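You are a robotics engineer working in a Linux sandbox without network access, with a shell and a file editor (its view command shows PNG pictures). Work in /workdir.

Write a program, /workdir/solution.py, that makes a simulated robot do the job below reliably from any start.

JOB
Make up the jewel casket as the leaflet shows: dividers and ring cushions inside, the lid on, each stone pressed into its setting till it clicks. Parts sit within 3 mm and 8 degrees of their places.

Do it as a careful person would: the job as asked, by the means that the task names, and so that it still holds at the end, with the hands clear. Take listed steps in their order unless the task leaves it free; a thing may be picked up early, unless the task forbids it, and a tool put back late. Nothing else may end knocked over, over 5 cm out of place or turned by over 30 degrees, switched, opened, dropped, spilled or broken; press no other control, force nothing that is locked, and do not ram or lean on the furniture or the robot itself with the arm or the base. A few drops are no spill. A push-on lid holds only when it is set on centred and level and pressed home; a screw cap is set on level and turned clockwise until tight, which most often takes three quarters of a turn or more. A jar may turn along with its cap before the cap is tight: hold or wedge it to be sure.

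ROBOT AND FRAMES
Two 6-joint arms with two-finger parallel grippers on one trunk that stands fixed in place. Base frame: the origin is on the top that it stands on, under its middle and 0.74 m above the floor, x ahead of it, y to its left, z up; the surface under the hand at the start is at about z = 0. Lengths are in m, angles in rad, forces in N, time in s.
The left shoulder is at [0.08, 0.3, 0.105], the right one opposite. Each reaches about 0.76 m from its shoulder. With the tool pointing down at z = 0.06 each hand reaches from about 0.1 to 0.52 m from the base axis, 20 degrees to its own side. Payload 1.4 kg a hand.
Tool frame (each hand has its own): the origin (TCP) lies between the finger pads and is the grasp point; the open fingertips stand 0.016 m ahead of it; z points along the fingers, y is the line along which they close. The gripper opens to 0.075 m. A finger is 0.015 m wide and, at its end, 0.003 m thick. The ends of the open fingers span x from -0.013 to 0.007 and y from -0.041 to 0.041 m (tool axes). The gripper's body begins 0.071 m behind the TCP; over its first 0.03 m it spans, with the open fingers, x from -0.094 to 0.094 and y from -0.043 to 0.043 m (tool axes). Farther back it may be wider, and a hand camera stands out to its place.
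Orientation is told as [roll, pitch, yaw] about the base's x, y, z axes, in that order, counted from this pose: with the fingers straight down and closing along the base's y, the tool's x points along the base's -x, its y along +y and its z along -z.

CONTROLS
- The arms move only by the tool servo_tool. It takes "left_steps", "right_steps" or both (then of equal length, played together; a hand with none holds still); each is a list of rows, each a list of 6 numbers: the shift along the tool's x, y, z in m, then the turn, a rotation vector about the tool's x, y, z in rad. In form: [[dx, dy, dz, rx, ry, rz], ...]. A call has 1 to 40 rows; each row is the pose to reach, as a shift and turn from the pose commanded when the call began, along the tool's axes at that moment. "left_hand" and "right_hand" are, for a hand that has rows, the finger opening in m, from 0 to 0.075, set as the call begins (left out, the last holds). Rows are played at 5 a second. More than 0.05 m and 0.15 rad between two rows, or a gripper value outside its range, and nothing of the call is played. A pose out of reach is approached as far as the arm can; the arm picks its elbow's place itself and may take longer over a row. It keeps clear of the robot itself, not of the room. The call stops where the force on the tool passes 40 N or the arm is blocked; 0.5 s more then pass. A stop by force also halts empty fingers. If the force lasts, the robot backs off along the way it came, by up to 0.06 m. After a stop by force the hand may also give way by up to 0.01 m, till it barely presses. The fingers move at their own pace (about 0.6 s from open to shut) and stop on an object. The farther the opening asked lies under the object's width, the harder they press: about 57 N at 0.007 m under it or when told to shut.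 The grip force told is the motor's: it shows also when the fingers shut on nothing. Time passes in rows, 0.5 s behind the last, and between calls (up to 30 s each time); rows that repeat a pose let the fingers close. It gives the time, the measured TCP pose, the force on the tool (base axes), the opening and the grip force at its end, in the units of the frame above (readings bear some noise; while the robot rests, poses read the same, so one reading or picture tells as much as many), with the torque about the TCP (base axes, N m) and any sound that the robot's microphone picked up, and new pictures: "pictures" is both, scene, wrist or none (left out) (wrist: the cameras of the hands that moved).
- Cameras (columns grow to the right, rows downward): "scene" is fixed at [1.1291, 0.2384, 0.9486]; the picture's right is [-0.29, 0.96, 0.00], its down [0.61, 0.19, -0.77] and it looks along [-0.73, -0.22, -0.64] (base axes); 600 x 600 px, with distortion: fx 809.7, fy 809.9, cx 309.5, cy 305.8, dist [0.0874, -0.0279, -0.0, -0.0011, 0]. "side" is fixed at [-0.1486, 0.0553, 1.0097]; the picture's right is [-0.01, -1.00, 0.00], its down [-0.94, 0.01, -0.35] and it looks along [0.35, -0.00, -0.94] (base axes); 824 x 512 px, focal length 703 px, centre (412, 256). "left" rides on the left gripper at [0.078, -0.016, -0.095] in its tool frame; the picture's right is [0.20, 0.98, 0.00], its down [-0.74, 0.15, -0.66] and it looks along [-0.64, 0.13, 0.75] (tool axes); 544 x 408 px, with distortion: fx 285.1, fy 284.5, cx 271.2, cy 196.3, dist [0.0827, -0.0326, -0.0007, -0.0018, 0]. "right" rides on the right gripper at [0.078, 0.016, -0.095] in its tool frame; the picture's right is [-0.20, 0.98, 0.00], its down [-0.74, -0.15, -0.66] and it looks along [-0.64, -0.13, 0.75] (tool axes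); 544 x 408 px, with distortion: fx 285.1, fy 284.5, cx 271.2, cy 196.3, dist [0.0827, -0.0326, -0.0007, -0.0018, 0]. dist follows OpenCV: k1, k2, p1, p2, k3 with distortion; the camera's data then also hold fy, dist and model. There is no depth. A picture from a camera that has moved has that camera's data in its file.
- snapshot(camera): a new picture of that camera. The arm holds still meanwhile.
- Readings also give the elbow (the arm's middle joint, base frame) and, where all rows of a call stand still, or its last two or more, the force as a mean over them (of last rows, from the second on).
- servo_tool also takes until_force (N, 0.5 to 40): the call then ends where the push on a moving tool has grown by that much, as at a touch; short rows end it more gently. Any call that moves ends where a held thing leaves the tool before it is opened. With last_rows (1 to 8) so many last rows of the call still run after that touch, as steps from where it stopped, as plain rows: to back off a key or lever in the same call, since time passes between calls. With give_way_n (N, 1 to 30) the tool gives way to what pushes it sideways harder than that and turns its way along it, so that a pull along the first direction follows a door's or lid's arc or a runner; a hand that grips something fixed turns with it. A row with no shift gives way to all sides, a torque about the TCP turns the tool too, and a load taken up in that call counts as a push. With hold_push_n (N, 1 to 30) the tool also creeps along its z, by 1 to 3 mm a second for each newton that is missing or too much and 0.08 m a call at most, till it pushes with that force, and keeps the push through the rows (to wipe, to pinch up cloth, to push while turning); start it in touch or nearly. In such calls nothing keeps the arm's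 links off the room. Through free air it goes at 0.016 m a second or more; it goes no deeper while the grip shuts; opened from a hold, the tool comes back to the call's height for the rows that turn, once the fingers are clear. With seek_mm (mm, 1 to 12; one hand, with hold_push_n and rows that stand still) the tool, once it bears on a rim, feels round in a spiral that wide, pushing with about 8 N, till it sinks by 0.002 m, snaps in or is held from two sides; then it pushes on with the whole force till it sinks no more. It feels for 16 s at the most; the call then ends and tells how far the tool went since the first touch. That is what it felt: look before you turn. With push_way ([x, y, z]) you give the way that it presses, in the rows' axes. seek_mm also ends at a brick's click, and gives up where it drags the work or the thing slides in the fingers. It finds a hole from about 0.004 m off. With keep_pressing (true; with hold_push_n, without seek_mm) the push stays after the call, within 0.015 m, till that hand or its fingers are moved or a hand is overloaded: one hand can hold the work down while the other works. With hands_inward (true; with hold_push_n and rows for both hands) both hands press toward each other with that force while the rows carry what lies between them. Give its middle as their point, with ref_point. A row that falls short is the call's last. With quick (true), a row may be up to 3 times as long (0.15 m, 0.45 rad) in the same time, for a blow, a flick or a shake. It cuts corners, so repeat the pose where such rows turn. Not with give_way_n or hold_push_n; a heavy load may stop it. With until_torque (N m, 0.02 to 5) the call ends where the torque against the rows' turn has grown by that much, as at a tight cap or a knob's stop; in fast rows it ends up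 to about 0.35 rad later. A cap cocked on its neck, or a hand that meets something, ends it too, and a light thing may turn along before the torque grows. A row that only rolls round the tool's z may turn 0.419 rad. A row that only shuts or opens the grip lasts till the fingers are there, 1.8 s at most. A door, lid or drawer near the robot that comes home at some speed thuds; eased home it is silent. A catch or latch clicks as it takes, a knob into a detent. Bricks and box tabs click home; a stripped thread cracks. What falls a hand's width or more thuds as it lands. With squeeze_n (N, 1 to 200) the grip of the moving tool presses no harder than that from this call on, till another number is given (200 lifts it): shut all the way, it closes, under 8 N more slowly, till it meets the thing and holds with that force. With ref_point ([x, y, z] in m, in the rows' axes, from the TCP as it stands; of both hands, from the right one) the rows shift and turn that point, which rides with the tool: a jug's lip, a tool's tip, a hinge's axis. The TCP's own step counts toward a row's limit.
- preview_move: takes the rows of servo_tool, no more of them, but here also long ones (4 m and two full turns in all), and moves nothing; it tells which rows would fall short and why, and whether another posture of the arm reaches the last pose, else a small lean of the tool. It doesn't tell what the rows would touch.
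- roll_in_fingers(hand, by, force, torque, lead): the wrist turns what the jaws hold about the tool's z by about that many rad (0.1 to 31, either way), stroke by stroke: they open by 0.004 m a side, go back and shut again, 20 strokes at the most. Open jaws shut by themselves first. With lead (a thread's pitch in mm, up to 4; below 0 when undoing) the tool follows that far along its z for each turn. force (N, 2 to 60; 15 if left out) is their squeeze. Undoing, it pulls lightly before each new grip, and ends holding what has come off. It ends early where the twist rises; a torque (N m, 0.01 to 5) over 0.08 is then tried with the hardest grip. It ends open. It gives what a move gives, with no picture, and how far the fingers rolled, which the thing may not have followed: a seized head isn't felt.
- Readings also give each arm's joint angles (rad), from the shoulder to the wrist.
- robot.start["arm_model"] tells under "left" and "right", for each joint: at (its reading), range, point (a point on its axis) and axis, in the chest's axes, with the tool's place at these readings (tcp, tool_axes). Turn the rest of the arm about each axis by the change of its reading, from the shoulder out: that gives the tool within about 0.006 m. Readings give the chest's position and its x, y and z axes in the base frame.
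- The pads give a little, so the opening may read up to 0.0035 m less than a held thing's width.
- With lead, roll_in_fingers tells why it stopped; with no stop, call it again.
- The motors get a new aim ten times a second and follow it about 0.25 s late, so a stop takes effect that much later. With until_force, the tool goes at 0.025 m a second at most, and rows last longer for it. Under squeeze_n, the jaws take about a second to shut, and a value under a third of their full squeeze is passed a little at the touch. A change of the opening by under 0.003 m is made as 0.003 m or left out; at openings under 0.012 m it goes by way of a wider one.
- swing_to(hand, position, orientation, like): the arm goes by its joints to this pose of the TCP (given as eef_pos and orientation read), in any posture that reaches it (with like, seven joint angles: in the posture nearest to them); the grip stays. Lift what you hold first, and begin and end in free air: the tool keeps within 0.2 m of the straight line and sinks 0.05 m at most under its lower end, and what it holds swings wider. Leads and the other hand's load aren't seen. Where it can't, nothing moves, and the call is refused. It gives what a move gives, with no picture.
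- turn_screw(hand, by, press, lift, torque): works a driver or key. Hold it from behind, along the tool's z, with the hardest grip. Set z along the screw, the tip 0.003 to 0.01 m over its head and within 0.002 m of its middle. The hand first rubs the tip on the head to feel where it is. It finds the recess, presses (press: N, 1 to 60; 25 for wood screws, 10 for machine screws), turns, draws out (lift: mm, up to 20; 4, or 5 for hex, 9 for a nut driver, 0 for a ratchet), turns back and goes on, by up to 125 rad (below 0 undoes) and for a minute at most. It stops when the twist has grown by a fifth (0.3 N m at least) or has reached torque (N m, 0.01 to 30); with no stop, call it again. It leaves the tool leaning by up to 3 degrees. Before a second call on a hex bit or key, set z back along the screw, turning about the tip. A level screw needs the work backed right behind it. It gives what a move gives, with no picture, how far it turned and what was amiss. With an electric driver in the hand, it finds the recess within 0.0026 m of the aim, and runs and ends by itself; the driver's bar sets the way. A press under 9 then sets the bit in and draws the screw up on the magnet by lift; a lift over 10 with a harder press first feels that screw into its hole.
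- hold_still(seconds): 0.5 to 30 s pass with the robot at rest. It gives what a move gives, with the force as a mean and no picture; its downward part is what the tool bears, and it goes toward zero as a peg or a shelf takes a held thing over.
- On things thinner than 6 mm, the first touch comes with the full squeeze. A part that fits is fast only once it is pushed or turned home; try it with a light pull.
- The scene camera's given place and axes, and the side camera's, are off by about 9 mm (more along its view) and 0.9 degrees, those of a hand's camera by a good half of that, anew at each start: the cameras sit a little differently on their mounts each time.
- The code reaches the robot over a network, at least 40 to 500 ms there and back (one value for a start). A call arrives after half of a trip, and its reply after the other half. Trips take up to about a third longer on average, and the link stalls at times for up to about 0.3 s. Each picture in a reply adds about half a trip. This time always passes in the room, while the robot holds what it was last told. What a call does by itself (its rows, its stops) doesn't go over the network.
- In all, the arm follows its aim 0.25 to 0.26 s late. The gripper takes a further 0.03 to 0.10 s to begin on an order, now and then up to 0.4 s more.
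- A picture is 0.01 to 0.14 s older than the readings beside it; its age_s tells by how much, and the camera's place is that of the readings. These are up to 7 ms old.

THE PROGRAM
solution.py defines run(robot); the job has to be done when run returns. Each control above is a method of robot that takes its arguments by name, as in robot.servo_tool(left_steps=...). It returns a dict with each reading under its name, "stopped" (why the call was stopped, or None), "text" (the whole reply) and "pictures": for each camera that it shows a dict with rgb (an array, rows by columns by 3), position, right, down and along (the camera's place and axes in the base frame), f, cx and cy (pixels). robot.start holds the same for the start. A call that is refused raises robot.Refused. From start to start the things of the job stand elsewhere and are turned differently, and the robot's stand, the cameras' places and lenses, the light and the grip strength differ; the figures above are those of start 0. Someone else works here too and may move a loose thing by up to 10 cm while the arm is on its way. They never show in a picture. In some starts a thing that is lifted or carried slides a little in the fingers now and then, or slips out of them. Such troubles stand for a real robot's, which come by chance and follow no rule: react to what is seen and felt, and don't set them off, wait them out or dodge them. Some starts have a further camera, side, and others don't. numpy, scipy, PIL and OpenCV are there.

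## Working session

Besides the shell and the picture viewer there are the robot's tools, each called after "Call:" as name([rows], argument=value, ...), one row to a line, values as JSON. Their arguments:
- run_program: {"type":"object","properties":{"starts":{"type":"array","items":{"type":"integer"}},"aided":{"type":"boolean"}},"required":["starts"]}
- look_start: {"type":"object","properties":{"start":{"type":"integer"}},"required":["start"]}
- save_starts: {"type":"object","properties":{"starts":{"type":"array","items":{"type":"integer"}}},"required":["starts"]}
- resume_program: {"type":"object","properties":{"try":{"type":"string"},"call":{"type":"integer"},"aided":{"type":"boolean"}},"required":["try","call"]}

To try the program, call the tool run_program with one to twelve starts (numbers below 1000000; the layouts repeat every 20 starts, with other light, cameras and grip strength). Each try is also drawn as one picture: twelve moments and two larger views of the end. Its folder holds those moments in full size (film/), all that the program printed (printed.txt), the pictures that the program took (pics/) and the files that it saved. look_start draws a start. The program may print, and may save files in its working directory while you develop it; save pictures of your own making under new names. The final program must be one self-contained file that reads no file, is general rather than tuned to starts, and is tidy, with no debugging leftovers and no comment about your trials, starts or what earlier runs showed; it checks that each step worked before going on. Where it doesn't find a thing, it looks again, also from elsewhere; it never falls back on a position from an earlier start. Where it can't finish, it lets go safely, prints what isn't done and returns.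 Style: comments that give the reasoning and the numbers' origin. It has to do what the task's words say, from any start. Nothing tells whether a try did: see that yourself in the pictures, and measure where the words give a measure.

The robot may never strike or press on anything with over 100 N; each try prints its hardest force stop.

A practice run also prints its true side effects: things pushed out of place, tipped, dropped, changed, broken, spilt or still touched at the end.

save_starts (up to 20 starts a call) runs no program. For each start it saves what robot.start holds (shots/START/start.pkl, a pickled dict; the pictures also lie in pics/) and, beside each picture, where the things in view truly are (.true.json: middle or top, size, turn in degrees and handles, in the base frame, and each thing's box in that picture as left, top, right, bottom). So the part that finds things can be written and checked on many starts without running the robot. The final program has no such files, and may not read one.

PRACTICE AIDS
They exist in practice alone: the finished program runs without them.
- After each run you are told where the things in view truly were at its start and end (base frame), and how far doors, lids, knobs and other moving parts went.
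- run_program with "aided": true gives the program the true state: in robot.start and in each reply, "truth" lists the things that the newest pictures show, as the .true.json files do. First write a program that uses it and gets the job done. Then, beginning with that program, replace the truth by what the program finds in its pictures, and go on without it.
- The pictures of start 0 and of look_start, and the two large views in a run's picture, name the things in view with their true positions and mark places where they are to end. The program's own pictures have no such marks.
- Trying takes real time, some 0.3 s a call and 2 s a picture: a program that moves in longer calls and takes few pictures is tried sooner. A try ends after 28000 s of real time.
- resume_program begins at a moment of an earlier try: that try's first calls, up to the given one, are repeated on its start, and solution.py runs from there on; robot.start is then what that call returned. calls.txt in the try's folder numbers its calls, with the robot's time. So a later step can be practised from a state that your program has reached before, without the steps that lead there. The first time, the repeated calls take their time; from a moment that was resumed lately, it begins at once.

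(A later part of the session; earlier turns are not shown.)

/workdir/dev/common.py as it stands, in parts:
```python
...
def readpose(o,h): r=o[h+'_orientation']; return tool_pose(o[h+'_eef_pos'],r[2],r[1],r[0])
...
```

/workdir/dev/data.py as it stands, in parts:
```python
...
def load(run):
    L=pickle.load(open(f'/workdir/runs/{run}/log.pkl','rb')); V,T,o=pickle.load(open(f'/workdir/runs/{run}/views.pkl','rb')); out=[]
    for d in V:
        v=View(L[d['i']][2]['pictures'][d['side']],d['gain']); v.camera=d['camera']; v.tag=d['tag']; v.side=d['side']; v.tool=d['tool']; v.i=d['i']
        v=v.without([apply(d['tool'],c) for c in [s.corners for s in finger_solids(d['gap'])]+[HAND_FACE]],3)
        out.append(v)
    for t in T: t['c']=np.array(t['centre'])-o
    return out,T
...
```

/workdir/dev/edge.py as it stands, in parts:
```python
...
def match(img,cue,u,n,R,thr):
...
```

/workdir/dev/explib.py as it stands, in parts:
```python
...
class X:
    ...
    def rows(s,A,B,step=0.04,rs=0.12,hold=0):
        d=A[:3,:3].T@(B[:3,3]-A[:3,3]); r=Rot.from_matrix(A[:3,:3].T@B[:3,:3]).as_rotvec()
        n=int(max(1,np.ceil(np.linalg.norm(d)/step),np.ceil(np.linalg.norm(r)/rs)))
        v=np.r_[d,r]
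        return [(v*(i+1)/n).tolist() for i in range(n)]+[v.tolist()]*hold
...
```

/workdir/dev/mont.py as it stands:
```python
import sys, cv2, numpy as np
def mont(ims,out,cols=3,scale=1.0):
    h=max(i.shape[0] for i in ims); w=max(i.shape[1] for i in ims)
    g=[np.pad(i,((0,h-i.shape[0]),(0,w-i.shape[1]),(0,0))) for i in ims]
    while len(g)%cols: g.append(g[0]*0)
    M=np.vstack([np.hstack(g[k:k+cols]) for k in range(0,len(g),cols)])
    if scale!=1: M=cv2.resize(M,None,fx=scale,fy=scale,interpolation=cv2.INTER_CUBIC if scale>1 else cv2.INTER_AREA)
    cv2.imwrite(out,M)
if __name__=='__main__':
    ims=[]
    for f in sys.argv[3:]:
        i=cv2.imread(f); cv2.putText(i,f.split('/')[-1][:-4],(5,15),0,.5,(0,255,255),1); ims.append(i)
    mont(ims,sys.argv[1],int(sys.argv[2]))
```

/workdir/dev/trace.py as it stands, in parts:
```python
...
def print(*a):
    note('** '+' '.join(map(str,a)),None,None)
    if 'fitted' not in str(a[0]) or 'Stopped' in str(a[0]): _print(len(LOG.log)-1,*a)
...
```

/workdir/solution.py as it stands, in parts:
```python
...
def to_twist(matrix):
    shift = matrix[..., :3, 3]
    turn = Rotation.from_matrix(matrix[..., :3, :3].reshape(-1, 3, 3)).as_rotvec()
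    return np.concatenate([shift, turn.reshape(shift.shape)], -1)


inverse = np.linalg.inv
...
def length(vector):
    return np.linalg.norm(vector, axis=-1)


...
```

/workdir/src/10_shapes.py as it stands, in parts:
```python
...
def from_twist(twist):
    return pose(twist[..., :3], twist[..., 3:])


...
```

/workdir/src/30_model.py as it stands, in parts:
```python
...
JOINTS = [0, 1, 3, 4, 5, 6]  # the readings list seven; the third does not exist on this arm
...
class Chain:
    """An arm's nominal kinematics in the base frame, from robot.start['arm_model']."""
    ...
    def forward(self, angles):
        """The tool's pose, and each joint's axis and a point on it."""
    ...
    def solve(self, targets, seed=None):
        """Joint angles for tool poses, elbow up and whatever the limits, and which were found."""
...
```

View /workdir/runs/011_start8/film.png

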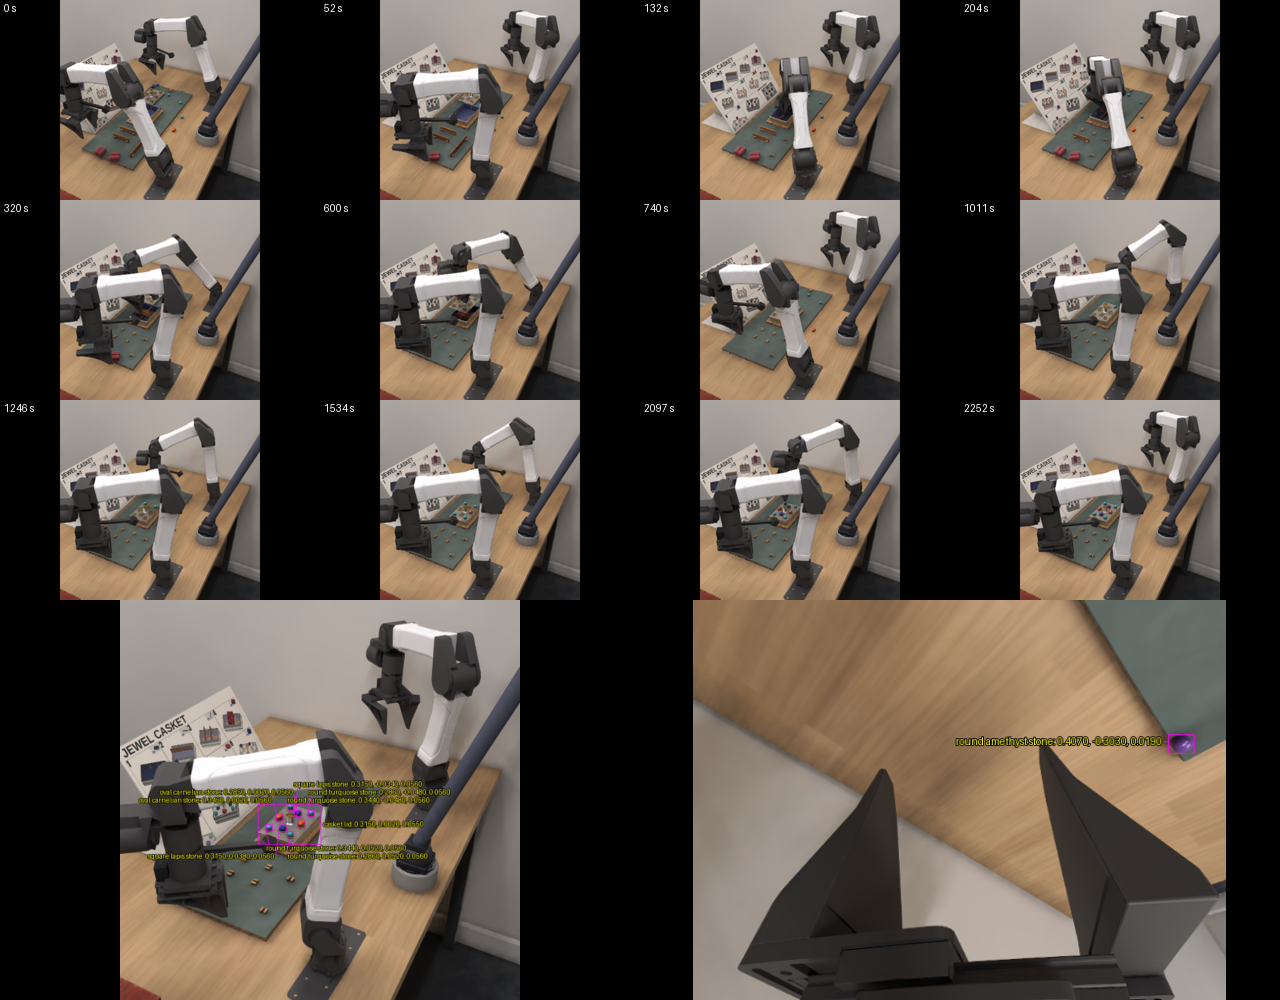

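```bash
cd /workdir; cat > dev/tr.sh <<'E'
#!/bin/bash
# tr.sh RUN [from to] [level]: level 0 = steps only, 1 = + looks, 2 = everything
f=/workdir/runs/$1/trace.txt; a=${2:-0}; b=${3:-99999}; l=${4:-0}
awk -v a=$a -v b=$b -v l=$l '{n=$1+0; if(n<a||n>b) next; s=substr($0,6); match(s,/^ */); d=RLENGTH; if(l==0&&d>=4) next; if(l==1&&(d>=6||s~/track|casket lid/)) next; print}' $f | sed 's/  */ /g; s/\[ /[/g; s/ aside=\[0.0 0.0 0.0\]//; s/stopped=None //' | cut -c1-190
E
chmod +x dev/tr.sh; dev/tr.sh 011_start8 286 1000 1 | grep -v ' pick ' 
```

```text
 286 take kind=cushion at=[17.3 242.2 21.8]
 290 locate kind=cushion planes=[36] up=7 tilted=20 tilt=0
 294 locate kind=cushion planes=[36, 29] up=42 tilted=57 tilt=0
 301 closed l d[-1.1 0.6 0.5] r[0.3 0.2 -0.1] at[15 241 38] gap=34.0 width=39.0
 302 put l d[36.5 240.7 -0.3] r[0.4 0.4 19.9] at[14 241 55] seat=0
 306 in hand planes=25 cost=77
 306 hold est[-22.1 0.2 87.1] y90 t0 true[-22 0 87] y90 t0 slid=[-1.0 0.1 1.7 1.2 4.7 2.9]
 308 in hand planes=25 cost=59
 308 hold est[-20.4 2.0 68.2] y90 t1 true[-22 2 70] y93 t4 slid=[-0.8 -0.0 1.3 -5.0 -1.1 -8.1]
 318 in l d[0.3 -0.0 13.2] r[-0.0 0.0 0.0] at[-25 2 58]
 333 top excess=-1.1
 334 done est[-21.1 0.2 26.4] y90 t0 true[-22 1 26] y87 t0
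 334 ** cushion: fitted
 334 take kind=cushion at=[38.4 298.6 21.8]
 338 locate kind=cushion planes=[36] up=8 tilted=20 tilt=0
 342 locate kind=cushion planes=[36, 31] up=32 tilted=44 tilt=0
 348 closed l d[-4.3 1.2 -5.3] r[0.4 0.6 -0.2] at[33 299 32] gap=34.2 width=39.0
 349 set down l d[-3.0 20.4 17.6] r[0.2 1.2 -16.6] at[34 299 51] tilt=1
 353 in hand planes=25 cost=48
 353 hold est[40.9 280.9 54.7] y110 t1 true[42 282 56] y110 t1 slid=[-2.8 -0.1 1.5 -4.5 -2.3 -6.0]
 363 take kind=cushion at=[38.6 279.7 21.8]
 367 locate kind=cushion planes=[36] up=7 tilted=19 tilt=0
 371 locate kind=cushion planes=[36, 27] up=29 tilted=43 tilt=0
 379 closed l d[0.5 1.6 1.1] r[0.4 0.0 -0.4] at[39 282 39] gap=34.0 width=39.0
 380 put l d[18.3 281.2 -0.9] r[0.4 0.3 19.7] at[38 281 55] seat=1
 384 in hand planes=20 cost=43
 384 hold est[17.8 -0.2 83.3] y90 t1 true[17 0 84] y90 t1 slid=[-0.8 -0.2 1.9 -3.2 0.9 -5.3]
 386 in hand planes=21 cost=60
 386 hold est[20.8 1.0 71.4] y90 t1 true[19 2 74] y85 t4 slid=[-1.3 0.0 1.2 2.4 1.9 2.7]
 402 in l d[0.8 -0.1 12.5] r[-0.0 -0.2 0.0] at[17 0 59]
 417 top excess=-1.3
 418 done est[19.8 0.1 26.5] y90 t0 true[20 1 26] y92 t0
 418 ** cushion: fitted
 418 take kind=lid at=[62.0 -175.2 27.0]
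 427 locate kind=lid tilt=0.2 n=577 share=0.84 q=0.65
 435 closed r d[0.3 -1.5 -2.9] r[-0.0 0.6 0.3] at[62 -177 41] gap=19.8 width=21.0
 436 put r d[61.5 -175.7 -16.8] r[-0.3 1.4 0.2] at[61 -177 53] seat=0
 440 in hand n=255 share=0.73 q=0.52
 440 hold est[0.5 0.8 90.2] y90 t0 true[0 1 91] y-91 t1 slid=[-0.0 0.1 -0.0 1.1 -0.8 0.3]
 442 in hand n=254 share=0.73 q=0.5
 442 hold est[-0.9 1.1 76.9] y90 t1 true[-1 1 77] y-90 t1 slid=[-0.0 0.0 -0.0 0.0 -0.0 0.0]
 453 in r d[-0.2 0.5 -1.6] r[0.3 -0.1 -0.0] at[0 -1 68]
 457 lid off=[0.1 -0.1 -0.5 -0.1 -0.1 -0.2]
 457 ** lid: fitted
 457 take kind=turquoise at=[-154.9 -94.5 7.0]
 461 locate kind=turquoise planes=[36] up=9 tilted=24 tilt=0
 467 locate kind=turquoise planes=[36, 36] up=23 tilted=34 tilt=0
 475 closed l d[0.9 -1.8 -1.9] r[-0.2 -0.0 -0.1] at[-153 -96 17] gap=12.3 width=14.0
 476 set down l d[-192.6 -374.8 3.0] r[0.2 0.1 10.0] at[-153 -95 32] tilt=0
 480 in hand planes=19 cost=7
 480 hold est[40.5 280.0 48.6] y-10 t1 true[39 280 48] y83 t0 slid=[1.6 -0.0 0.2 0.2 0.5 -0.0]
 491 take kind=turquoise at=[37.1 279.0 19.0]
 495 locate kind=turquoise planes=[36] up=5 tilted=20 tilt=0
 499 locate kind=turquoise planes=[36, 36] up=13 tilted=27 tilt=0
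 507 closed l d[-2.7 0.2 -1.2] r[-0.0 0.6 -0.1] at[35 279 30] gap=12.4 width=14.0
 508 set down l d[-6.2 -0.5 16.5] r[-0.4 0.8 -44.3] at[34 279 46] tilt=0
 512 in hand planes=20 cost=10
 512 hold est[39.3 280.7 48.2] y45 t0 true[39 282 48] y128 t1 slid=[0.1 -0.0 -0.0 0.1 -0.4 0.0]
 523 take kind=turquoise at=[41.0 281.2 19.0]
 527 locate kind=turquoise planes=[36] up=8 tilted=22 tilt=0
 531 locate kind=turquoise planes=[36, 36] up=14 tilted=28 tilt=0
 538 closed l d[-2.3 -1.0 -1.3] r[-0.4 0.6 0.2] at[39 280 30] gap=12.3 width=14.0
 539 set down l d[0.2 1.0 16.5] r[-0.2 0.9 22.3] at[38 280 47] tilt=1
 543 in hand planes=15 cost=29
 543 hold est[40.0 279.5 51.6] y-25 t1 true[40 280 51] y104 t1 slid=[1.1 0.1 1.1 -0.1 -3.0 -0.0]
 552 take kind=turquoise at=[39.9 279.8 19.0]
 556 locate kind=turquoise planes=[36] up=5 tilted=19 tilt=0
 560 locate kind=turquoise planes=[36, 36] up=12 tilted=26 tilt=0
 569 closed l d[-1.2 0.5 -4.3] r[0.1 0.1 -0.1] at[39 280 27] gap=12.4 width=14.0
 570 set down l d[-3.8 2.2 14.3] r[-18.5 -1.3 -44.9] at[37 280 42] tilt=18
 574 in hand planes=20 cost=16
 574 hold est[38.2 280.3 51.2] y45 t18 true[38 282 51] y151 t18 slid=[0.2 -0.2 0.4 0.8 -1.3 0.0]
 585 take kind=turquoise at=[39.6 283.0 19.0]
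 589 locate kind=turquoise planes=[36] up=8 tilted=22 tilt=0
 593 locate kind=turquoise planes=[36, 36] up=13 tilted=27 tilt=0
 601 closed l d[-0.9 -0.7 -0.5] r[-0.3 0.0 -0.1] at[39 283 31] gap=12.4 width=14.0
 602 put l d[66.1 332.0 -19.4] r[-0.2 -0.2 -166.9] at[38 283 49] seat=1
 607 in hand planes=20 cost=9
 607 hold est[-29.3 -50.6 87.7] y165 t0 true[-29 -50 88] y-44 t0 slid=[-0.3 0.1 -0.3 -0.1 -0.8 -0.0]
 609 in hand planes=17 cost=10
 609 hold est[-29.5 -50.3 70.1] y165 t0 true[-29 -50 70] y-44 t0 slid=[-0.4 0.1 -0.2 -0.3 -1.0 -0.0]
 617 !! heard=snap
 617 in l d[-1.4 0.3 -3.0] r[0.2 0.3 0.0] at[-30 -49 65]
 621 done est[-29.5 -49.2 56.2] y90 t0 true[-30 -49 56] y-44 t0
 621 ** turquoise: fitted
 621 take kind=turquoise at=[-102.1 -191.0 19.0]
 627 locate kind=turquoise planes=[36] up=7 tilted=21 tilt=0
 631 locate kind=turquoise planes=[36, 36] up=15 tilted=28 tilt=0
 640 closed r d[-1.7 -0.5 -0.5] r[-0.5 0.2 -0.1] at[-104 -192 31] gap=12.4 width=14.0
 641 set down r d[-83.5 -32.2 18.9] r[-0.4 0.8 53.0] at[-105 -193 49] tilt=1
 645 in hand planes=13 cost=12
 645 hold est[-18.2 -158.7 51.6] y-55 t1 true[-18 -159 51] y65 t1 slid=[0.8 -0.1 0.4 0.0 -0.7 0.0]
 655 take kind=turquoise at=[-20.2 -159.9 19.0]
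 659 locate kind=turquoise planes=[36] up=7 tilted=21 tilt=0
 663 locate kind=turquoise planes=[36, 36] up=15 tilted=28 tilt=0
 670 closed r d[1.0 -1.4 -2.2] r[-0.0 -0.0 -0.1] at[-19 -161 29] gap=12.4 width=14.0
 671 set down r d[3.2 -1.2 17.7] r[0.0 0.5 100.1] at[-18 -162 47] tilt=0
 675 in hand planes=16 cost=9
 675 hold est[-17.7 -160.4 51.7] y-100 t0 true[-18 -161 52] y-35 t1 slid=[0.3 0.1 1.0 -0.1 -1.0 -0.0]
 686 take kind=turquoise at=[-21.5 -158.9 19.0]
 690 locate kind=turquoise planes=[36] up=7 tilted=20 tilt=0
 694 locate kind=turquoise planes=[36, 36] up=12 tilted=26 tilt=0
 703 closed r d[-2.5 -2.2 -1.5] r[-0.5 0.5 -0.0] at[-23 -161 30] gap=12.3 width=14.0
 704 set down r d[-3.9 -0.7 17.1] r[0.1 1.2 99.4] at[-24 -161 47] tilt=0
 708 in hand planes=14 cost=26
 708 hold est[-19.7 -159.4 50.9] y-100 t0 true[-20 -159 51] y-133 t1 slid=[0.6 -0.1 0.5 0.1 -2.4 -0.0]
 718 take kind=turquoise at=[-20.4 -160.6 19.0]
 722 locate kind=turquoise planes=[36] up=6 tilted=20 tilt=0
 726 locate kind=turquoise planes=[36, 36] up=11 tilted=25 tilt=0
 734 closed r d[-0.6 -1.2 -1.6] r[-0.2 0.2 0.1] at[-20 -162 30] gap=12.4 width=14.0
 735 set down r d[-0.8 -2.2 16.4] r[0.1 0.7 101.9] at[-21 -162 46] tilt=0
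 739 in hand planes=19 cost=21
 739 hold est[-19.1 -160.9 52.4] y-100 t0 true[-19 -161 53] y125 t1 slid=[0.4 -0.1 0.7 -0.1 -3.3 -0.0]
 748 take kind=turquoise at=[-20.3 -160.4 19.0]
 752 locate kind=turquoise planes=[36] up=7 tilted=21 tilt=0
 756 locate kind=turquoise planes=[36, 36] up=11 tilted=25 tilt=0
 764 closed r d[0.1 -0.1 -0.5] r[0.1 -0.0 0.1] at[-19 -160 31] gap=12.3 width=14.0
 765 put r d[-49.0 -113.4 -20.4] r[-0.2 -0.2 -164.3] at[-21 -162 48] seat=0
 770 in hand planes=17 cost=3
 770 hold est[26.9 -48.9 87.5] y165 t0 true[27 -48 88] y-71 t0 slid=[-0.1 -0.1 -0.2 0.0 -0.4 -0.0]
 772 in hand planes=16 cost=3
 772 hold est[28.5 -51.0 72.8] y165 t0 true[28 -50 74] y-71 t0 slid=[0.3 -0.0 -0.3 -0.0 0.2 -0.0]
 781 !! heard=snap
 781 in r d[-0.2 -1.8 -2.1] r[-0.5 0.3 0.0] at[28 -51 66]
 785 done est[28.3 -49.3 55.5] y90 t0 true[28 -49 56] y-70 t0
 785 ** turquoise: fitted
 785 take kind=turquoise at=[-14.6 -232.5 19.0]
 789 locate kind=turquoise planes=[36] up=7 tilted=21 tilt=0
 793 locate kind=turquoise planes=[36, 36] up=15 tilted=29 tilt=0
 800 closed r d[-2.1 -1.2 -1.1] r[-0.2 0.7 -0.1] at[-16 -234 30] gap=12.3 width=14.0
 801 set down r d[-12.9 -33.6 16.5] r[-0.3 1.0 -5.6] at[-15 -234 47] tilt=1
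 805 in hand planes=14 cost=12
 805 hold est[1.8 -199.2 52.2] y5 t1 true[1 -199 52] y-72 t1 slid=[1.0 0.0 1.2 -0.1 -1.8 -0.0]
 816 take kind=turquoise at=[-0.7 -199.1 19.0]
 820 locate kind=turquoise planes=[36] up=7 tilted=21 tilt=0
 824 locate kind=turquoise planes=[36, 36] up=12 tilted=26 tilt=0
 831 closed r d[0.7 -0.1 -1.3] r[-0.2 0.1 0.5] at[0 -199 30] gap=12.4 width=14.0
 832 set down r d[-0.8 0.5 17.0] r[0.1 0.6 99.5] at[-1 -200 47] tilt=0
 836 in hand planes=14 cost=17
 836 hold est[-2.2 -200.4 49.7] y-100 t0 true[-3 -200 50] y-172 t0 slid=[0.5 -0.2 0.2 0.3 -1.4 0.0]
 847 take kind=turquoise at=[0.4 -200.1 19.0]
 851 locate kind=turquoise planes=[36] up=5 tilted=20 tilt=0
 855 locate kind=turquoise planes=[36, 36] up=11 tilted=25 tilt=0
 864 closed r d[0.9 1.5 -1.4] r[-0.0 0.7 -0.0] at[2 -199 30] gap=12.4 width=14.0
 865 set down r d[-0.1 1.1 18.1] r[1.7 0.5 179.5] at[0 -200 48] tilt=0
 870 in hand planes=22 cost=19
 870 hold est[2.1 -197.6 51.6] y-180 t1 true[2 -197 51] y9 t1 slid=[0.5 -0.0 0.1 0.1 0.1 -0.0]
 880 take kind=turquoise at=[-1.4 -199.6 19.0]
 884 locate kind=turquoise planes=[36] up=7 tilted=21 tilt=0
 888 locate kind=turquoise planes=[36, 36] up=13 tilted=26 tilt=0
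 897 closed r d[2.9 0.7 -1.8] r[-0.2 0.2 -0.1] at[2 -200 29] gap=12.4 width=14.0
 898 set down r d[-1.6 -0.9 19.3] r[-0.2 0.7 22.9] at[1 -200 49] tilt=0
 902 in hand planes=22 cost=24
 902 hold est[2.2 -200.0 51.6] y-25 t1 true[1 -200 51] y-13 t1 slid=[0.6 0.0 0.3 0.3 0.4 0.0]
 913 take kind=turquoise at=[-1.3 -199.4 19.0]
 917 locate kind=turquoise planes=[36] up=6 tilted=20 tilt=0
 921 locate kind=turquoise planes=[36, 36] up=14 tilted=27 tilt=0
 928 closed r d[-0.7 -0.9 -1.6] r[-0.4 0.2 0.1] at[-1 -200 30] gap=12.3 width=14.0
 929 put r d[-29.7 -250.7 -19.1] r[0.8 0.7 165.5] at[-2 -200 48] seat=2
 934 in hand planes=16 cost=19
 934 hold est[27.9 50.7 85.0] y-165 t0 true[28 50 86] y-177 t0 slid=[-1.3 -0.0 -0.4 -0.2 -1.6 -0.0]
 936 in hand planes=16 cost=20
 936 hold est[27.5 50.2 68.1] y-165 t1 true[28 50 69] y-177 t1 slid=[-1.0 -0.0 -0.8 -0.1 -0.2 -0.0]
 945 !! heard=snap
 945 in r d[0.2 -0.7 -3.1] r[-0.6 0.1 -0.0] at[29 50 64]
 949 done est[28.5 50.9 56.0] y90 t0 true[29 51 56] y-177 t0
 949 ** turquoise: fitted
 949 take kind=turquoise at=[-54.4 -319.3 7.0]
 953 locate kind=turquoise planes=[36] up=12 tilted=26 tilt=0
 957 locate kind=turquoise planes=[36, 25] up=21 tilted=33 tilt=0
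 965 closed r d[-0.6 -0.6 -0.6] r[0.0 -0.1 -0.0] at[-56 -320 19] gap=12.4 width=14.0
 966 put r d[-28.6 -370.6 -31.6] r[-0.0 0.3 -75.2] at[-58 -320 36] seat=3
 970 in hand planes=18 cost=9
 970 hold est[-30.9 51.5 88.8] y75 t0 true[-31 51 88] y1 t0 slid=[-0.2 0.1 0.3 -0.3 -1.4 -0.0]
 972 in hand planes=18 cost=5
 972 hold est[-29.9 50.9 71.0] y75 t0 true[-30 51 71] y1 t1 slid=[-0.1 0.1 0.1 -0.3 -0.4 0.0]
 981 !! heard=snap
 981 in r d[0.7 0.0 -1.3] r[-0.3 0.1 0.0] at[-28 51 67]
 985 done est[-29.2 50.6 56.2] y90 t0 true[-29 50 56] y1 t0
 985 ** turquoise: fitted
 985 take kind=carnelian at=[-161.6 16.2 7.0]
 990 locate kind=carnelian planes=[36] up=10 tilted=24 tilt=0
 994 locate kind=carnelian planes=[36, 36] up=16 tilted=30 tilt=0
```

```bash
cd /workdir; cat dev/fric.py; sed -n 1,60p dev/xb.py | cut -c1-220; cat > dev/lg.py <<'E'
from common import *
def load_log(run):
    L,V,O=pickle.load(open(f'/workdir/runs/{run}/log.pkl','rb')); return L,V,O
def rgb(p): return cv2.imdecode(p['rgb'],1) if p['rgb'].ndim!=3 else p['rgb']
def history(L,side):
    """per call: index, commanded joint angles, read joint angles"""
    st=L[0][2]; ch=Chain(st['arm_model'][side],np.array(st['chest position']))
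    def read(o):
        rough=np.array(o[side+'_joint angles'])[JOINTS]; return ch.solve(readpose(o,side),rough)[0]
    q=read(st); C=ch.forward(q)[0]; out=[(0,q,q)]; qc=q
    for i,(n,k,o,_) in enumerate(L):
        if side+'_steps' not in k: continue
        C=C@from_twist(np.array(k[side+'_steps'][-1])); q=read(o)
        if o['stopped']: C=ch.forward(q)[0]
        qc=ch.solve(C,q)[0]; out.append((i,qc,q))
    return ch,out
E
cat > tmp/f1.py <<'E'
import sys; sys.path.insert(0,'/workdir/dev')
from lg import *
L,V,O=load_log('011_start8')
ch,H=history(L,'left')
np.set_printoptions(precision=1,floatmode='fixed')
for (i,c,q),(i0,c0,q0) in zip(H[1:],H):
    if 38<=i<=48 or 262<=i<=273 or 560<=i<=570: print(i,len(L[i][1]['left_steps']),'dc',(c-c0)*1e3,'dq',(q-q0)*1e3,'e',(c-q)*1e3, 'dt %.2f'%(L[i][2]['time_s']-L[i-1][2]['time_s']))
E
python3 tmp/f1.py
```

```text
from common import *
from err2 import grav
from scipy.optimize import least_squares
for f in ['runs/004_start0','runs/005_start4','runs/005_start15']:
  L=pickle.load(open(f+'/log.pkl','rb'));st=L[0][2]
  for h in('left','right'):
    ch=Chain(st['arm_model'][h],np.array([0,0,.105]));S=[(k[h+'_steps'][-1],o) for n,k,o in L if h+'_steps' in k]
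    if len(S)<10: continue
    Q=np.array([ch.solve(readpose(o,h),np.array(o[h+'_joint angles'])[JOINTS]) for r,o in S]);TQ=np.array([grav(ch,q) for q in Q])
    def cmd(v):
        T=readpose(st,h)@from_twist(v);out=[]
        for (r,o),q in zip(S,Q): T=T@from_twist(np.array(r));x=ch.solve(T,q);out.append(q if x is None else x)
        return np.array(out)
    DIR=np.sign(np.diff(Q,axis=0,prepend=Q[:1]));mv=np.abs(np.diff(Q,axis=0,prepend=Q[:1]))>.003
    def res(v,show=False):
        E=cmd(v)-Q;o=[]
        for j in range(6):
            A=np.c_[TQ[:,j] if 0<j<5 else 0*TQ[:,j],DIR[:,j]][mv[:,j]];c=np.linalg.lstsq(A,E[mv[:,j],j],rcond=None)[0];o.append(E[mv[:,j],j]-A@c)
            if show: print('  j',j,'sag/Nm %.4f fric %.4f resid %.4f  tq %.2f'%(*c,o[-1].std(),TQ[:,j].mean()),'all range',np.percentile(E[:,j],[5,95]).round(4))
        return np.concatenate(o)
    s=least_squares(res,np.zeros(6),x_scale=.01,diff_step=None,jac='3-point',max_nfev=8);print(f,h,len(S),s.x.round(4));res(s.x,True)


DIV=[Solid(block(-86.5,-83.5,136.5,263.5,12,34),'wood')]+[Solid(block(-31.5,51.5,y-1.5,y+1.5,12,34),'wood') for y in(135,190)]
class XB:
    def __init__(s,robot):
        s.r=robot; s.arms={h:Arm(robot,h) for h in('left','right')}; s.marks=[MAT,FRAME,OPENING]+RIBS
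        s.T={}; s.upd(robot.start['truth'])
        s.origin=np.array([t for t in robot.start['truth'] if 'long' in t['name']][0]['centre'])+[.085,-.2,-.023]
    def upd(s,T):
        for t in T:
            L=s.T.setdefault(t['name'],[])
            if not any(np.linalg.norm(np.subtract(t['centre'],u['centre']))<.008 for u in L): L.append(t)
    def look(s,a,tag='',mount=False):
        s.r.tag=tag; v=a.picture()
        if mount: a.calibrate_mount(v)
        if a.load is not None: v.block_out(apply(a.tool@a.load[1],a.load[0]))
        return s.track(a,v,tag)
    def track(s,a,v,tag=''):
        D=a.calibration.doubt(a.angles); p=apply(a.tool,[0,0,.05]); A=carry_twist(pose(-p))[:3]
        sig=np.sqrt(np.linalg.eigvalsh(A@D@A.T).max())*v.focal[0]/.2
        reaches=[r for r in (20,14,10,6,4) if r<max(5*sig,6.5)]+[3,2,2]
        F=Fit([v],s.marks,np.eye(4),D,reaches,hidden_on_bench); t0=a.tool
        if F.count>40: a.calibration.correct(a.angles,F); v.camera=a.tool@a.mount
        if not 'QUIET' in globals() or F.share<.6: print('look',len(s.r.log)-1,tag,a.side,'sig %.1f n %d share %.2f'%(sig,F.count,F.share),'corr',to_twist(inverse(t0)@a.tool)*[1e3,1e3,1e3,57,57,57],'at',a.tool[:3,3]*1e3)
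        return v
    def boot(s,sides=('right','left')):
        guess=np.array([.29,-.07,0])
        for h in sides:
            a=s.arms[h]; sg=1 if h=='right' else -1; a.calibrate_mount(View(s.r.start['pictures'][h],a.gain))
            for k in range(4):
                a.swing(a.aim_at(guess,.17)); v=a.picture(); a.calibrate_mount(v); G,share=spot_casket(v,(.3,-.05))
                F=Fit([v],[OPENING,FRAME],G,spread(.01,.08),(14,10,7,5,3),hidden_on_bench); print(h,'boot share %.2f %.2f'%(share,F.share),F.count)
                if share>.15: guess=G[:3,3]
                if share>.6 and F.share>.5: break
            G=F.place; o=apply(G,[0,0,.03]); a.calibration.base=inverse(flat(o[0],o[1],0,yaw_of(G))); v.camera=a.tool@a.mount
            s.track(a,v)
            for k,(x,y,d,r) in enumerate(((-.03,-.06,.14,-60),(0,-.1,.15,60),(-.05,-.27,.16,0),(.02,-.04,.13,0))):
                q=a.aim_at(np.array([x,y*sg,0]),d,r*sg*DEG)
                if q is not None: a.swing(q,gap=.075 if k<3 else .014); s.look(a,'survey',mount=True)
            print(h,'mount',a.mount[:3,3]*1e3,np.sqrt(np.diag(a.mount_doubt))*1e3)
            s.park(a)
    def park(s,a):
        sg=1 if a.side=='right' else -1
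        a.swing(a.lean_to_reach(tool_pose(a.foot+[.18,-sg*.09,.15],-sg*.45)))
    def place(s,name,k=0):
        t=s.T[[n for n in s.T if name in n][0]][k]
        return flat(*(np.array(t['centre'])-s.origin-[0,0,t['size'][2]/2]),t['yaw']*DEG),t
    def true(s,name):
        return [(np.round((np.array(t['centre'])-s.origin)*1e3).tolist(),t['yaw'],t['tilt']) for t in s.r.truth if name in t['name']]
def force(a): return np.array(a.reply[a.side+'_ft_force'])
def extra(a): return [l for l in a.reply['text'].splitlines() if not l.startswith(('left_','right_','chest','time_s')) and 'joints allow' not in l]
def show(a,tag=''): print('  ',tag,a.tool[:3,3]*1e3,'rot',to_twist(a.tool@pose(turn=(0,np.pi,0)))[3:]/DEG,'F',force(a),'gap %.1f'%(a.gap*1e3),a.reply[a.side+'_gripper_force'],a.reply['stopped'] or '',*extra(a))
def touch_test(B,a,x,y,z):
    a.travel(tool_pose([x,y,z+.03]),gap=.014); a.settle(tool_pose([x,y,z+.02])); B.look(a,'touch')
    for k in range(5):
        a.send([[0,0,.002,0,0,0]]*3); show(a)
    B.look(a,'touched')
def choose(a,cands):
    ok=[c for c in cands if all(a.reach(t) is not None for t in c)]
    return max(ok,key=lambda c:min(a.chain.limits[5,1]-abs(a.reach(t)[5]) for t in c))
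38 16 dc [   66.0   167.8  -111.6   153.6  -277.3 -1825.3] dq [   64.7   161.7  -110.8   151.4  -269.7 -1818.7] e [ 4.3  5.7 -5.4  2.4 -2.9 -2.0] dt 3.80
39 3 dc [   4.8   29.2  183.5 -204.5   -8.8   -4.9] dq [   6.1   23.4  180.5 -200.8   -8.5  -12.0] e [ 3.1 11.4 -2.3 -1.4 -3.2  5.2] dt 1.20
40 1 dc [ 0.0 -0.0  0.0 -0.0  0.0  0.0] dq [-3.0  0.7 -0.1  1.1 -1.2 -1.1] e [ 6.1 10.8 -2.2 -2.5 -2.0  6.3] dt 0.80
41 3 dc [  3.9  27.8  63.9 -90.1   1.6  13.2] dq [  5.1  33.6  61.6 -86.6   1.0  13.8] e [ 4.9  5.0  0.0 -6.0 -1.4  5.7] dt 1.70
42 2 dc [  0.6  -2.1  11.5 -16.4   1.1   1.5] dq [  1.9   1.0   8.6 -11.8   0.4   0.0] e [  3.6   1.9   2.9 -10.6  -0.7   7.2] dt 1.00
43 2 dc [ -1.2   0.1  10.0 -14.9   0.8   1.7] dq [ -0.3  -3.9  15.4 -23.2  -0.1   5.1] e [ 2.8  5.8 -2.5 -2.4  0.2  3.8] dt 1.00
44 2 dc [-0.9  8.3  4.8 -6.7  0.8 -3.3] dq [ 1.3 11.5  3.5 -6.8  1.3  5.0] e [ 0.5  2.6 -1.2 -2.4 -0.3 -4.6] dt 1.00
45 2 dc [ -1.9   1.1   8.9 -11.3  -0.0  -8.2] dq [ -2.7   1.6   6.8 -10.8  -0.6 -11.6] e [ 1.3  2.1  0.9 -3.0  0.4 -1.1] dt 1.00
46 1 dc [ 5.0  8.9 -3.4  0.5 -2.4  7.6] dq [ 5.5  7.9  0.3 -1.7 -2.4  8.2] e [ 0.8  3.1 -2.8 -0.7  0.4 -1.7] dt 0.80
47 4 dc [-0.0 -0.0 -0.0  0.0 -0.0 -0.0] dq [ 0.8  5.2 -2.5 -2.4  3.6 -2.2] e [ 0.0 -2.1 -0.3  1.7 -3.2  0.4] dt 1.60
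48 4 dc [ -1.4 -27.1 -62.0  89.2   0.0  -1.4] dq [ -0.9 -27.9 -60.7  91.4   0.4  -1.0] e [-0.4 -1.3 -1.6 -0.5 -3.6  0.1] dt 1.50
262 3 dc [   6.3   29.0  164.6 -197.3    9.9    9.9] dq [  16.6   27.0  155.2 -196.4   12.4   20.1] e [-1.8  1.1  2.0  2.0  3.7  1.1] dt 1.20
263 1 dc [-0.0  0.0  0.0 -0.0 -0.0 -0.0] dq [-0.3 -0.7  1.1 -0.3 -0.0 -0.3] e [-1.5  1.9  0.9  2.4  3.7  1.3] dt 0.80
264 3 dc [ -9.1  24.2  67.9 -81.7  -2.2  -5.6] dq [ -7.9  15.6  66.9 -73.9  -0.5   0.8] e [-2.6 10.5  1.9 -5.5  2.0 -5.0] dt 2.00
265 2 dc [-4.3  9.3  1.8 -9.3 -1.9 -5.9] dq [ -3.1   8.4   7.2 -15.5  -0.1  -3.1] e [-3.8 11.4 -3.5  0.7  0.2 -7.8] dt 1.00
266 2 dc [-1.1  5.6  5.3 -9.1 -1.8 -3.8] dq [-2.6 16.4  2.3 -4.2  0.0 -9.9] e [-2.3  0.5 -0.5 -4.2 -1.6 -1.7] dt 1.00
267 2 dc [  1.5  -5.7  14.1 -21.1  -1.9   5.2] dq [  0.3  -5.2  10.2 -17.6  -1.4   0.6] e [-1.0 -0.0  3.4 -7.6 -2.0  3.0] dt 1.00
268 2 dc [  1.4   1.4   9.1 -11.2  -0.9   4.9] dq [  0.4   0.4   9.4 -13.2  -3.8   7.5] e [-0.0  1.0  3.0 -5.6  0.8  0.3] dt 1.00
269 2 dc [ 1.3  3.2  4.0 -4.5  1.8 -0.7] dq [ 0.0  1.1 -0.6 -0.4 -0.0 -2.0] e [ 1.2  3.1  7.7 -9.7  2.7  1.7] dt 1.10
270 2 dc [ 1.2  4.8  7.3 -6.4 -1.0  0.6] dq [  2.8   8.4  13.1 -10.1  -0.2   1.4] e [-0.3 -0.5  1.9 -6.0  1.8  0.9] dt 1.00
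271 1 dc [-1.7  2.0 -0.6  8.3  1.9  0.0] dq [ 1.1 -1.2  0.2  2.4  5.2  4.2] e [-3.2  2.7  1.0 -0.1 -1.4 -3.3] dt 0.80
272 6 dc [ 0.0  0.0 -0.0  0.0  0.0  0.0] dq [-0.2  2.9 -3.3  5.6 -1.6 -2.3] e [-3.0 -0.2  4.3 -5.6  0.2 -1.0] dt 3.40
273 4 dc [ -0.3 -27.1 -58.8  86.0   0.0  -0.3] dq [ -1.5 -23.9 -52.6  79.3   0.3  -0.6] e [-1.7 -3.4 -1.9  1.0 -0.1 -0.7] dt 1.40
560 1 dc [-0.0 -0.0  0.0 -0.0  0.0 -0.0] dq [-0.0 -0.1 -0.3  0.4 -0.0 -0.0] e [ 0.4 12.1 -0.9 -4.4  6.1  0.6] dt 0.80
561 3 dc [ -1.8  31.6  57.3 -83.2   5.2   2.0] dq [  0.3  31.2  60.4 -87.0   5.4   0.0] e [-1.7 12.6 -4.0 -0.5  5.9  2.6] dt 1.70
562 2 dc [-1.6  4.2  5.8 -8.7 -0.3  2.5] dq [ -2.5   6.4   7.4 -10.2   2.5   6.3] e [-0.8 10.4 -5.6  1.0  3.1 -1.3] dt 1.00
563 2 dc [ -0.5   2.4   7.5 -12.1  -2.8  -3.8] dq [-0.7  5.1  2.2 -6.9 -1.1 -7.7] e [-0.7  7.7 -0.2 -4.2  1.5  2.5] dt 1.00
564 2 dc [ -0.2  -0.0  10.4 -12.9  -2.0   1.8] dq [  0.8   0.8  12.3 -18.2  -0.4   2.9] e [-1.6  6.8 -2.2  1.1 -0.1  1.4] dt 1.10
565 2 dc [-0.4  3.0  5.2 -5.7 -1.7 -0.0] dq [-0.8  4.1  0.8 -1.6 -2.8 -0.8] e [-1.3  5.7  2.2 -2.9  0.9  2.2] dt 1.00
566 2 dc [-0.1 -1.1  4.4 -4.1  0.2  0.5] dq [-1.3  0.3  0.5 -1.8 -0.1 -1.2] e [-0.1  4.4  6.1 -5.3  1.3  4.0] dt 1.10
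567 2 dc [ 0.4  2.1  6.9 -1.4 -3.5  1.5] dq [ 0.7  0.8 17.7 -9.4 -2.2  3.5] e [-0.4  5.6 -4.7  2.8 -0.0  2.0] dt 1.00
568 1 dc [ 0.0  7.0  3.0 -6.9  6.2 -2.1] dq [ 0.2  3.0 -0.0 -2.4  5.1  0.1] e [-0.6  9.7 -1.6 -1.8  1.1 -0.2] dt 0.80
569 4 dc [ 0.0 -0.0 -0.0  0.0  0.0  0.0] dq [-0.1 -1.4  0.4 -5.9 -0.7 -3.9] e [-0.5 11.1 -2.0  4.1  1.7  3.6] dt 1.60
570 4 dc [ -0.2 -27.3 -54.4  81.8   0.0  -0.2] dq [ -2.4 -15.0 -49.8  80.9  -0.6   0.0] e [ 1.7 -1.2 -6.6  4.9  2.3  3.4] dt 1.40
```

```bash
cd /workdir; grep -n "def settle" -A14 runs/008_start8/solution.py | cut -c1-160; grep -n "def descend\|def step\|def nudge" -A12 runs/008_start8/solution.py | cut -c1-160 | head -60; cat > tmp/f2.py <<'E'
import sys; sys.path.insert(0,'/workdir/dev')
from lg import *
np.set_printoptions(precision=1,floatmode='fixed')
for run in ['011_start8']:
  L,V,O=load_log(run)
  for side in ('left','right'):
    ch,H=history(L,side)
    groups={}
    for (i,c,q),(i0,c0,q0) in zip(H[1:],H):
        k=L[i][1]; rows=np.array(k[side+'_steps'])
        if not rows.any():
            groups.setdefault((len(rows),side+'_hand' in k, 'pictures' in k),[]).append(np.r_[(q-q0)*1e3,(ch.forward(q)[0]-ch.forward(q0)[0])[:3,3]*1e3])
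    for g,v in sorted(groups.items()): print(side,g,len(v),'rms',np.sqrt(np.mean(np.square(v),0)),'mean',np.mean(v,0))
  # idle arm
  print([ (L[i][2]['right_eef_pos'],L[i][2]['right_orientation']) for i in (40,41,42,43,47,60,90)])
  print(L[47][2]['text'])
E
python3 tmp/f2.py
```

```text
760:    def settle(self, target, within=0.4 * MM):
761-        """Corrects until the tool is at the pose: friction leaves each move 1 to 2 mm short."""
762-        for _ in range(5):
763-            error = to_twist(inverse(self.tool) @ target)
764-            if np.linalg.norm(error[:3]) < within and np.linalg.norm(error[3:]) < 15 * within:
765-                break
766-            self.move(target)
767-
768-    def rise(self, height=TRAVEL_HEIGHT):
769-        missing = height - self.tool[2, 3]
770-        if missing > 4 * MM:
771-            self.move(raised(self.tool, missing), stride=0.02)
772-
773-    def swing(self, angles, **options):
774-        """Goes to a posture by the joints, above all that stands on the bench."""
left (1, False, True) 81 rms [0.9 0.9 1.4 1.3 0.8 0.9 0.3 0.2 0.3] mean [ 0.0  0.1  0.3  0.0  0.0 -0.1 -0.1  0.0 -0.1]
left (3, True, False) 19 rms [1.8 2.7 5.6 4.0 1.7 1.7 0.7 0.5 1.0] mean [-0.2  0.1  0.4 -0.1  0.1  0.4 -0.2  0.2 -0.2]
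left (4, True, False) 9 rms [1.4 2.1 4.2 5.7 2.6 2.7 0.7 0.8 0.8] mean [ 0.3  1.1 -1.7 -0.6 -0.8  0.2  0.4 -0.5  0.1]
left (5, True, False) 6 rms [1.1 2.5 3.3 4.5 1.0 3.2 0.4 0.5 0.7] mean [-0.4  0.6 -0.1  1.4 -0.1 -1.1 -0.1  0.3 -0.0]
left (6, True, False) 4 rms [0.5 2.0 3.6 3.5 2.0 2.3 0.6 0.3 0.5] mean [ 0.3  1.1 -0.7  0.7  0.7 -1.7 -0.0  0.1 -0.1]
right (1, False, True) 161 rms [1.0 1.3 1.6 1.4 0.9 0.8 0.3 0.3 0.4] mean [-0.1  0.0  0.1  0.1 -0.1 -0.1 -0.0 -0.0 -0.0]
right (3, True, False) 25 rms [1.9 2.5 3.8 4.5 2.2 1.6 0.5 0.5 1.0] mean [ 0.0  0.8  1.2 -1.8  0.0  0.5 -0.1  0.1 -0.5]
right (4, True, False) 6 rms [1.9 0.7 1.0 0.7 1.5 2.9 0.2 0.4 0.3] mean [-1.0  0.4  0.4  0.1 -0.5 -1.2 -0.1 -0.2 -0.1]
right (5, True, False) 18 rms [1.7 2.7 3.0 2.7 1.0 3.4 0.4 0.5 0.3] mean [-0.5 -0.1  0.5 -0.7 -0.4 -1.9  0.1 -0.1 -0.1]
[([0.2091, -0.4003, 0.1608], [0.0, 0.026, -0.559]), ([0.2091, -0.4003, 0.1608], [0.0, 0.026, -0.56]), ([0.2091, -0.4003, 0.1608], [0.0, 0.026, -0.56]), ([0.2091, -0.4003, 0.1608], [0.0, 0.026, -0.558]), ([0.2091, -0.4003, 0.1608], [0.0, 0.026, -0.56]), ([0.209, -0.4003, 0.1607], [0.0, 0.026, -0.56]), ([0.2089, -0.4003, 0.1607], [0.0, 0.026, -0.56])]
time_s: 98.7
left_eef_pos: [0.2278, 0.2054, 0.0345]
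left_orientation: [-0.012, -0.042, -1.588]
left_ft_force: [-0.7, -0.2, -0.8]
left_mean force: [-0.68, 0.45, -0.17]
left_moment: [-0.02, -0.03, -0.01]
left_finger_gap: 0.0022
left_gripper_force: 56.2
left_joint angles: [0.661, -0.164, 0.0, 2.335, 0.955, 1.529, -0.927]
left_elbow: [0.0422, 0.3139, 0.366]
right_eef_pos: [0.2091, -0.4003, 0.1608]
right_orientation: [0.0, 0.026, -0.56]
right_ft_force: [0.7, 0.9, 0.0]
right_mean force: [0.08, 0.03, 0.17]
right_moment: [-0.02, -0.03, -0.04]
right_finger_gap: 0.075
right_gripper_force: 0.1
right_joint angles: [-0.585, -0.152, 0.0, 1.829, 1.491, 1.571, -0.026]
right_elbow: [0.0431, -0.2891, 0.366]
left joints allow a turn about the tool's z of: [1.047, -3.316]
chest position: [0.0, -0.0, 0.105]
chest axes: [[1.0, 0.0, 0.0], [0.0, 1.0, 0.0], [0.0, 0.0, 1.0]]
```

```bash
cd /workdir; cat > tmp/f3.py <<'E'
import sys; sys.path.insert(0,'/workdir/dev')
from lg import *
np.set_printoptions(precision=2,floatmode='fixed')
import collections
G=collections.defaultdict(list)
for run in ['011_start8','008_start8','007_start0','006_start3','009_start0','009_start4','010_start2']:
  try: L=pickle.load(open(f'/workdir/runs/{run}/log.pkl','rb'))
  except Exception as e: print(run,e); continue
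  if isinstance(L,tuple): L=L[0]
  L=[(l+('',))[:4] for l in L]
  for side in ('left','right'):
    ch,H=history(L,side)
    for (i,c,q),(i0,c0,q0),(i1,c1,q1) in zip(H[2:],H[1:],H):
        k=L[i][1]; rows=np.array(k[side+'_steps']); F=ch.forward
        dc=to_twist(inverse(F(c0)[0])@F(c)[0]); dq=to_twist(inverse(F(q0)[0])@F(q)[0]); dp=to_twist(inverse(F(c1)[0])@F(c0)[0])
        if np.abs(L[i][2][side+'_ft_force']).max()>2.5 or any(x in k for x in('hold_push_n','until_force')): continue
        if not rows.any(): G[(run[:3],'zero',len(rows),side+'_hand' in k)].append((dq-dc)*1e3)
        elif 0.0008<dc[2]<0.004 and dp[2]>0.0008 and length(dc[:2])<.002: G[(run[:3],'down',len(rows),False)].append((dq-dc)*1e3)
for g,v in sorted(G.items()):
    if len(v)>4: print(g,len(v),'rms',np.sqrt(np.mean(np.square(v),0)),'mad',1.48*np.median(np.abs(v),0))
E
python3 tmp/f3.py; grep -n "2 \* MM\|\.002" runs/008_start8/solution.py | tail -20 | cut -c1-220
```

```text
('006', 'down', 3, False) 10 rms [0.26 0.38 0.34 1.23 0.77 1.42] mad [0.15 0.46 0.28 1.48 0.04 1.50]
('006', 'zero', 1, False) 11 rms [0.19 0.22 0.09 1.12 1.27 1.60] mad [0.15 0.15 0.14 0.00 1.48 0.04]
('007', 'down', 2, False) 18 rms [0.30 0.21 1.26 2.33 3.73 1.97] mad [0.25 0.08 1.38 2.23 1.81 2.24]
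('007', 'zero', 1, False) 28 rms [0.27 0.17 0.11 0.74 1.06 1.02] mad [0.14 0.15 0.12 0.00 0.00 0.00]
('008', 'down', 1, False) 23 rms [0.68 0.70 1.56 2.93 3.93 2.84] mad [0.86 0.70 1.47 2.23 2.73 2.65]
('008', 'zero', 1, False) 72 rms [0.22 0.16 0.20 0.80 1.14 0.61] mad [0.15 0.11 0.15 0.00 0.00 0.00]
('008', 'zero', 3, True) 9 rms [ 0.62  0.72 16.06 19.94 25.74  2.08] mad [0.29 0.35 0.80 2.55 2.95 2.09]
('008', 'zero', 4, True) 6 rms [0.38 0.44 0.81 3.42 2.05 0.80] mad [0.51 0.56 0.21 2.96 2.22 0.04]
('009', 'zero', 1, False) 44 rms [0.29 0.33 0.41 1.40 1.47 1.36] mad [0.26 0.18 0.15 0.09 0.20 0.13]
('010', 'zero', 1, False) 21 rms [0.24 0.17 0.26 1.49 0.93 1.34] mad [0.17 0.21 0.15 0.06 0.05 0.05]
('011', 'down', 1, False) 17 rms [0.73 0.54 1.00 2.19 4.25 2.89] mad [0.83 0.55 1.02 2.13 2.45 2.21]
('011', 'down', 2, False) 364 rms [0.64 0.63 1.11 2.95 3.48 2.58] mad [0.52 0.63 1.06 2.69 2.95 2.43]
('011', 'zero', 1, False) 241 rms [0.28 0.27 0.33 1.30 1.12 1.06] mad [0.16 0.15 0.15 0.01 0.00 0.00]
('011', 'zero', 3, True) 44 rms [0.62 0.51 0.99 2.99 2.49 1.87] mad [0.60 0.47 0.44 2.95 2.94 1.46]
('011', 'zero', 4, True) 15 rms [0.39 0.77 0.63 3.09 1.81 2.62] mad [0.28 0.47 0.18 2.85 1.44 2.96]
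('011', 'zero', 5, True) 24 rms [0.48 0.45 0.45 2.13 2.18 2.84] mad [0.42 0.54 0.32 0.26 1.55 1.49]
115:MAT_TOP = 12 * MM
263:    low = (corners.min(0) + 0.2 * MM - points) / ray
264:    high = (corners.max(0) - 0.2 * MM - points) / ray
870:        a.send([[0,0,.002,0,0,0]]*3); show(a)
881:def sink(B,a,P,over,tag,step=.002):
895:        z0=a.tool[2,3]; top=max(left-push,-.004); r=0 if k==0 or gone>.002 else .0015
```

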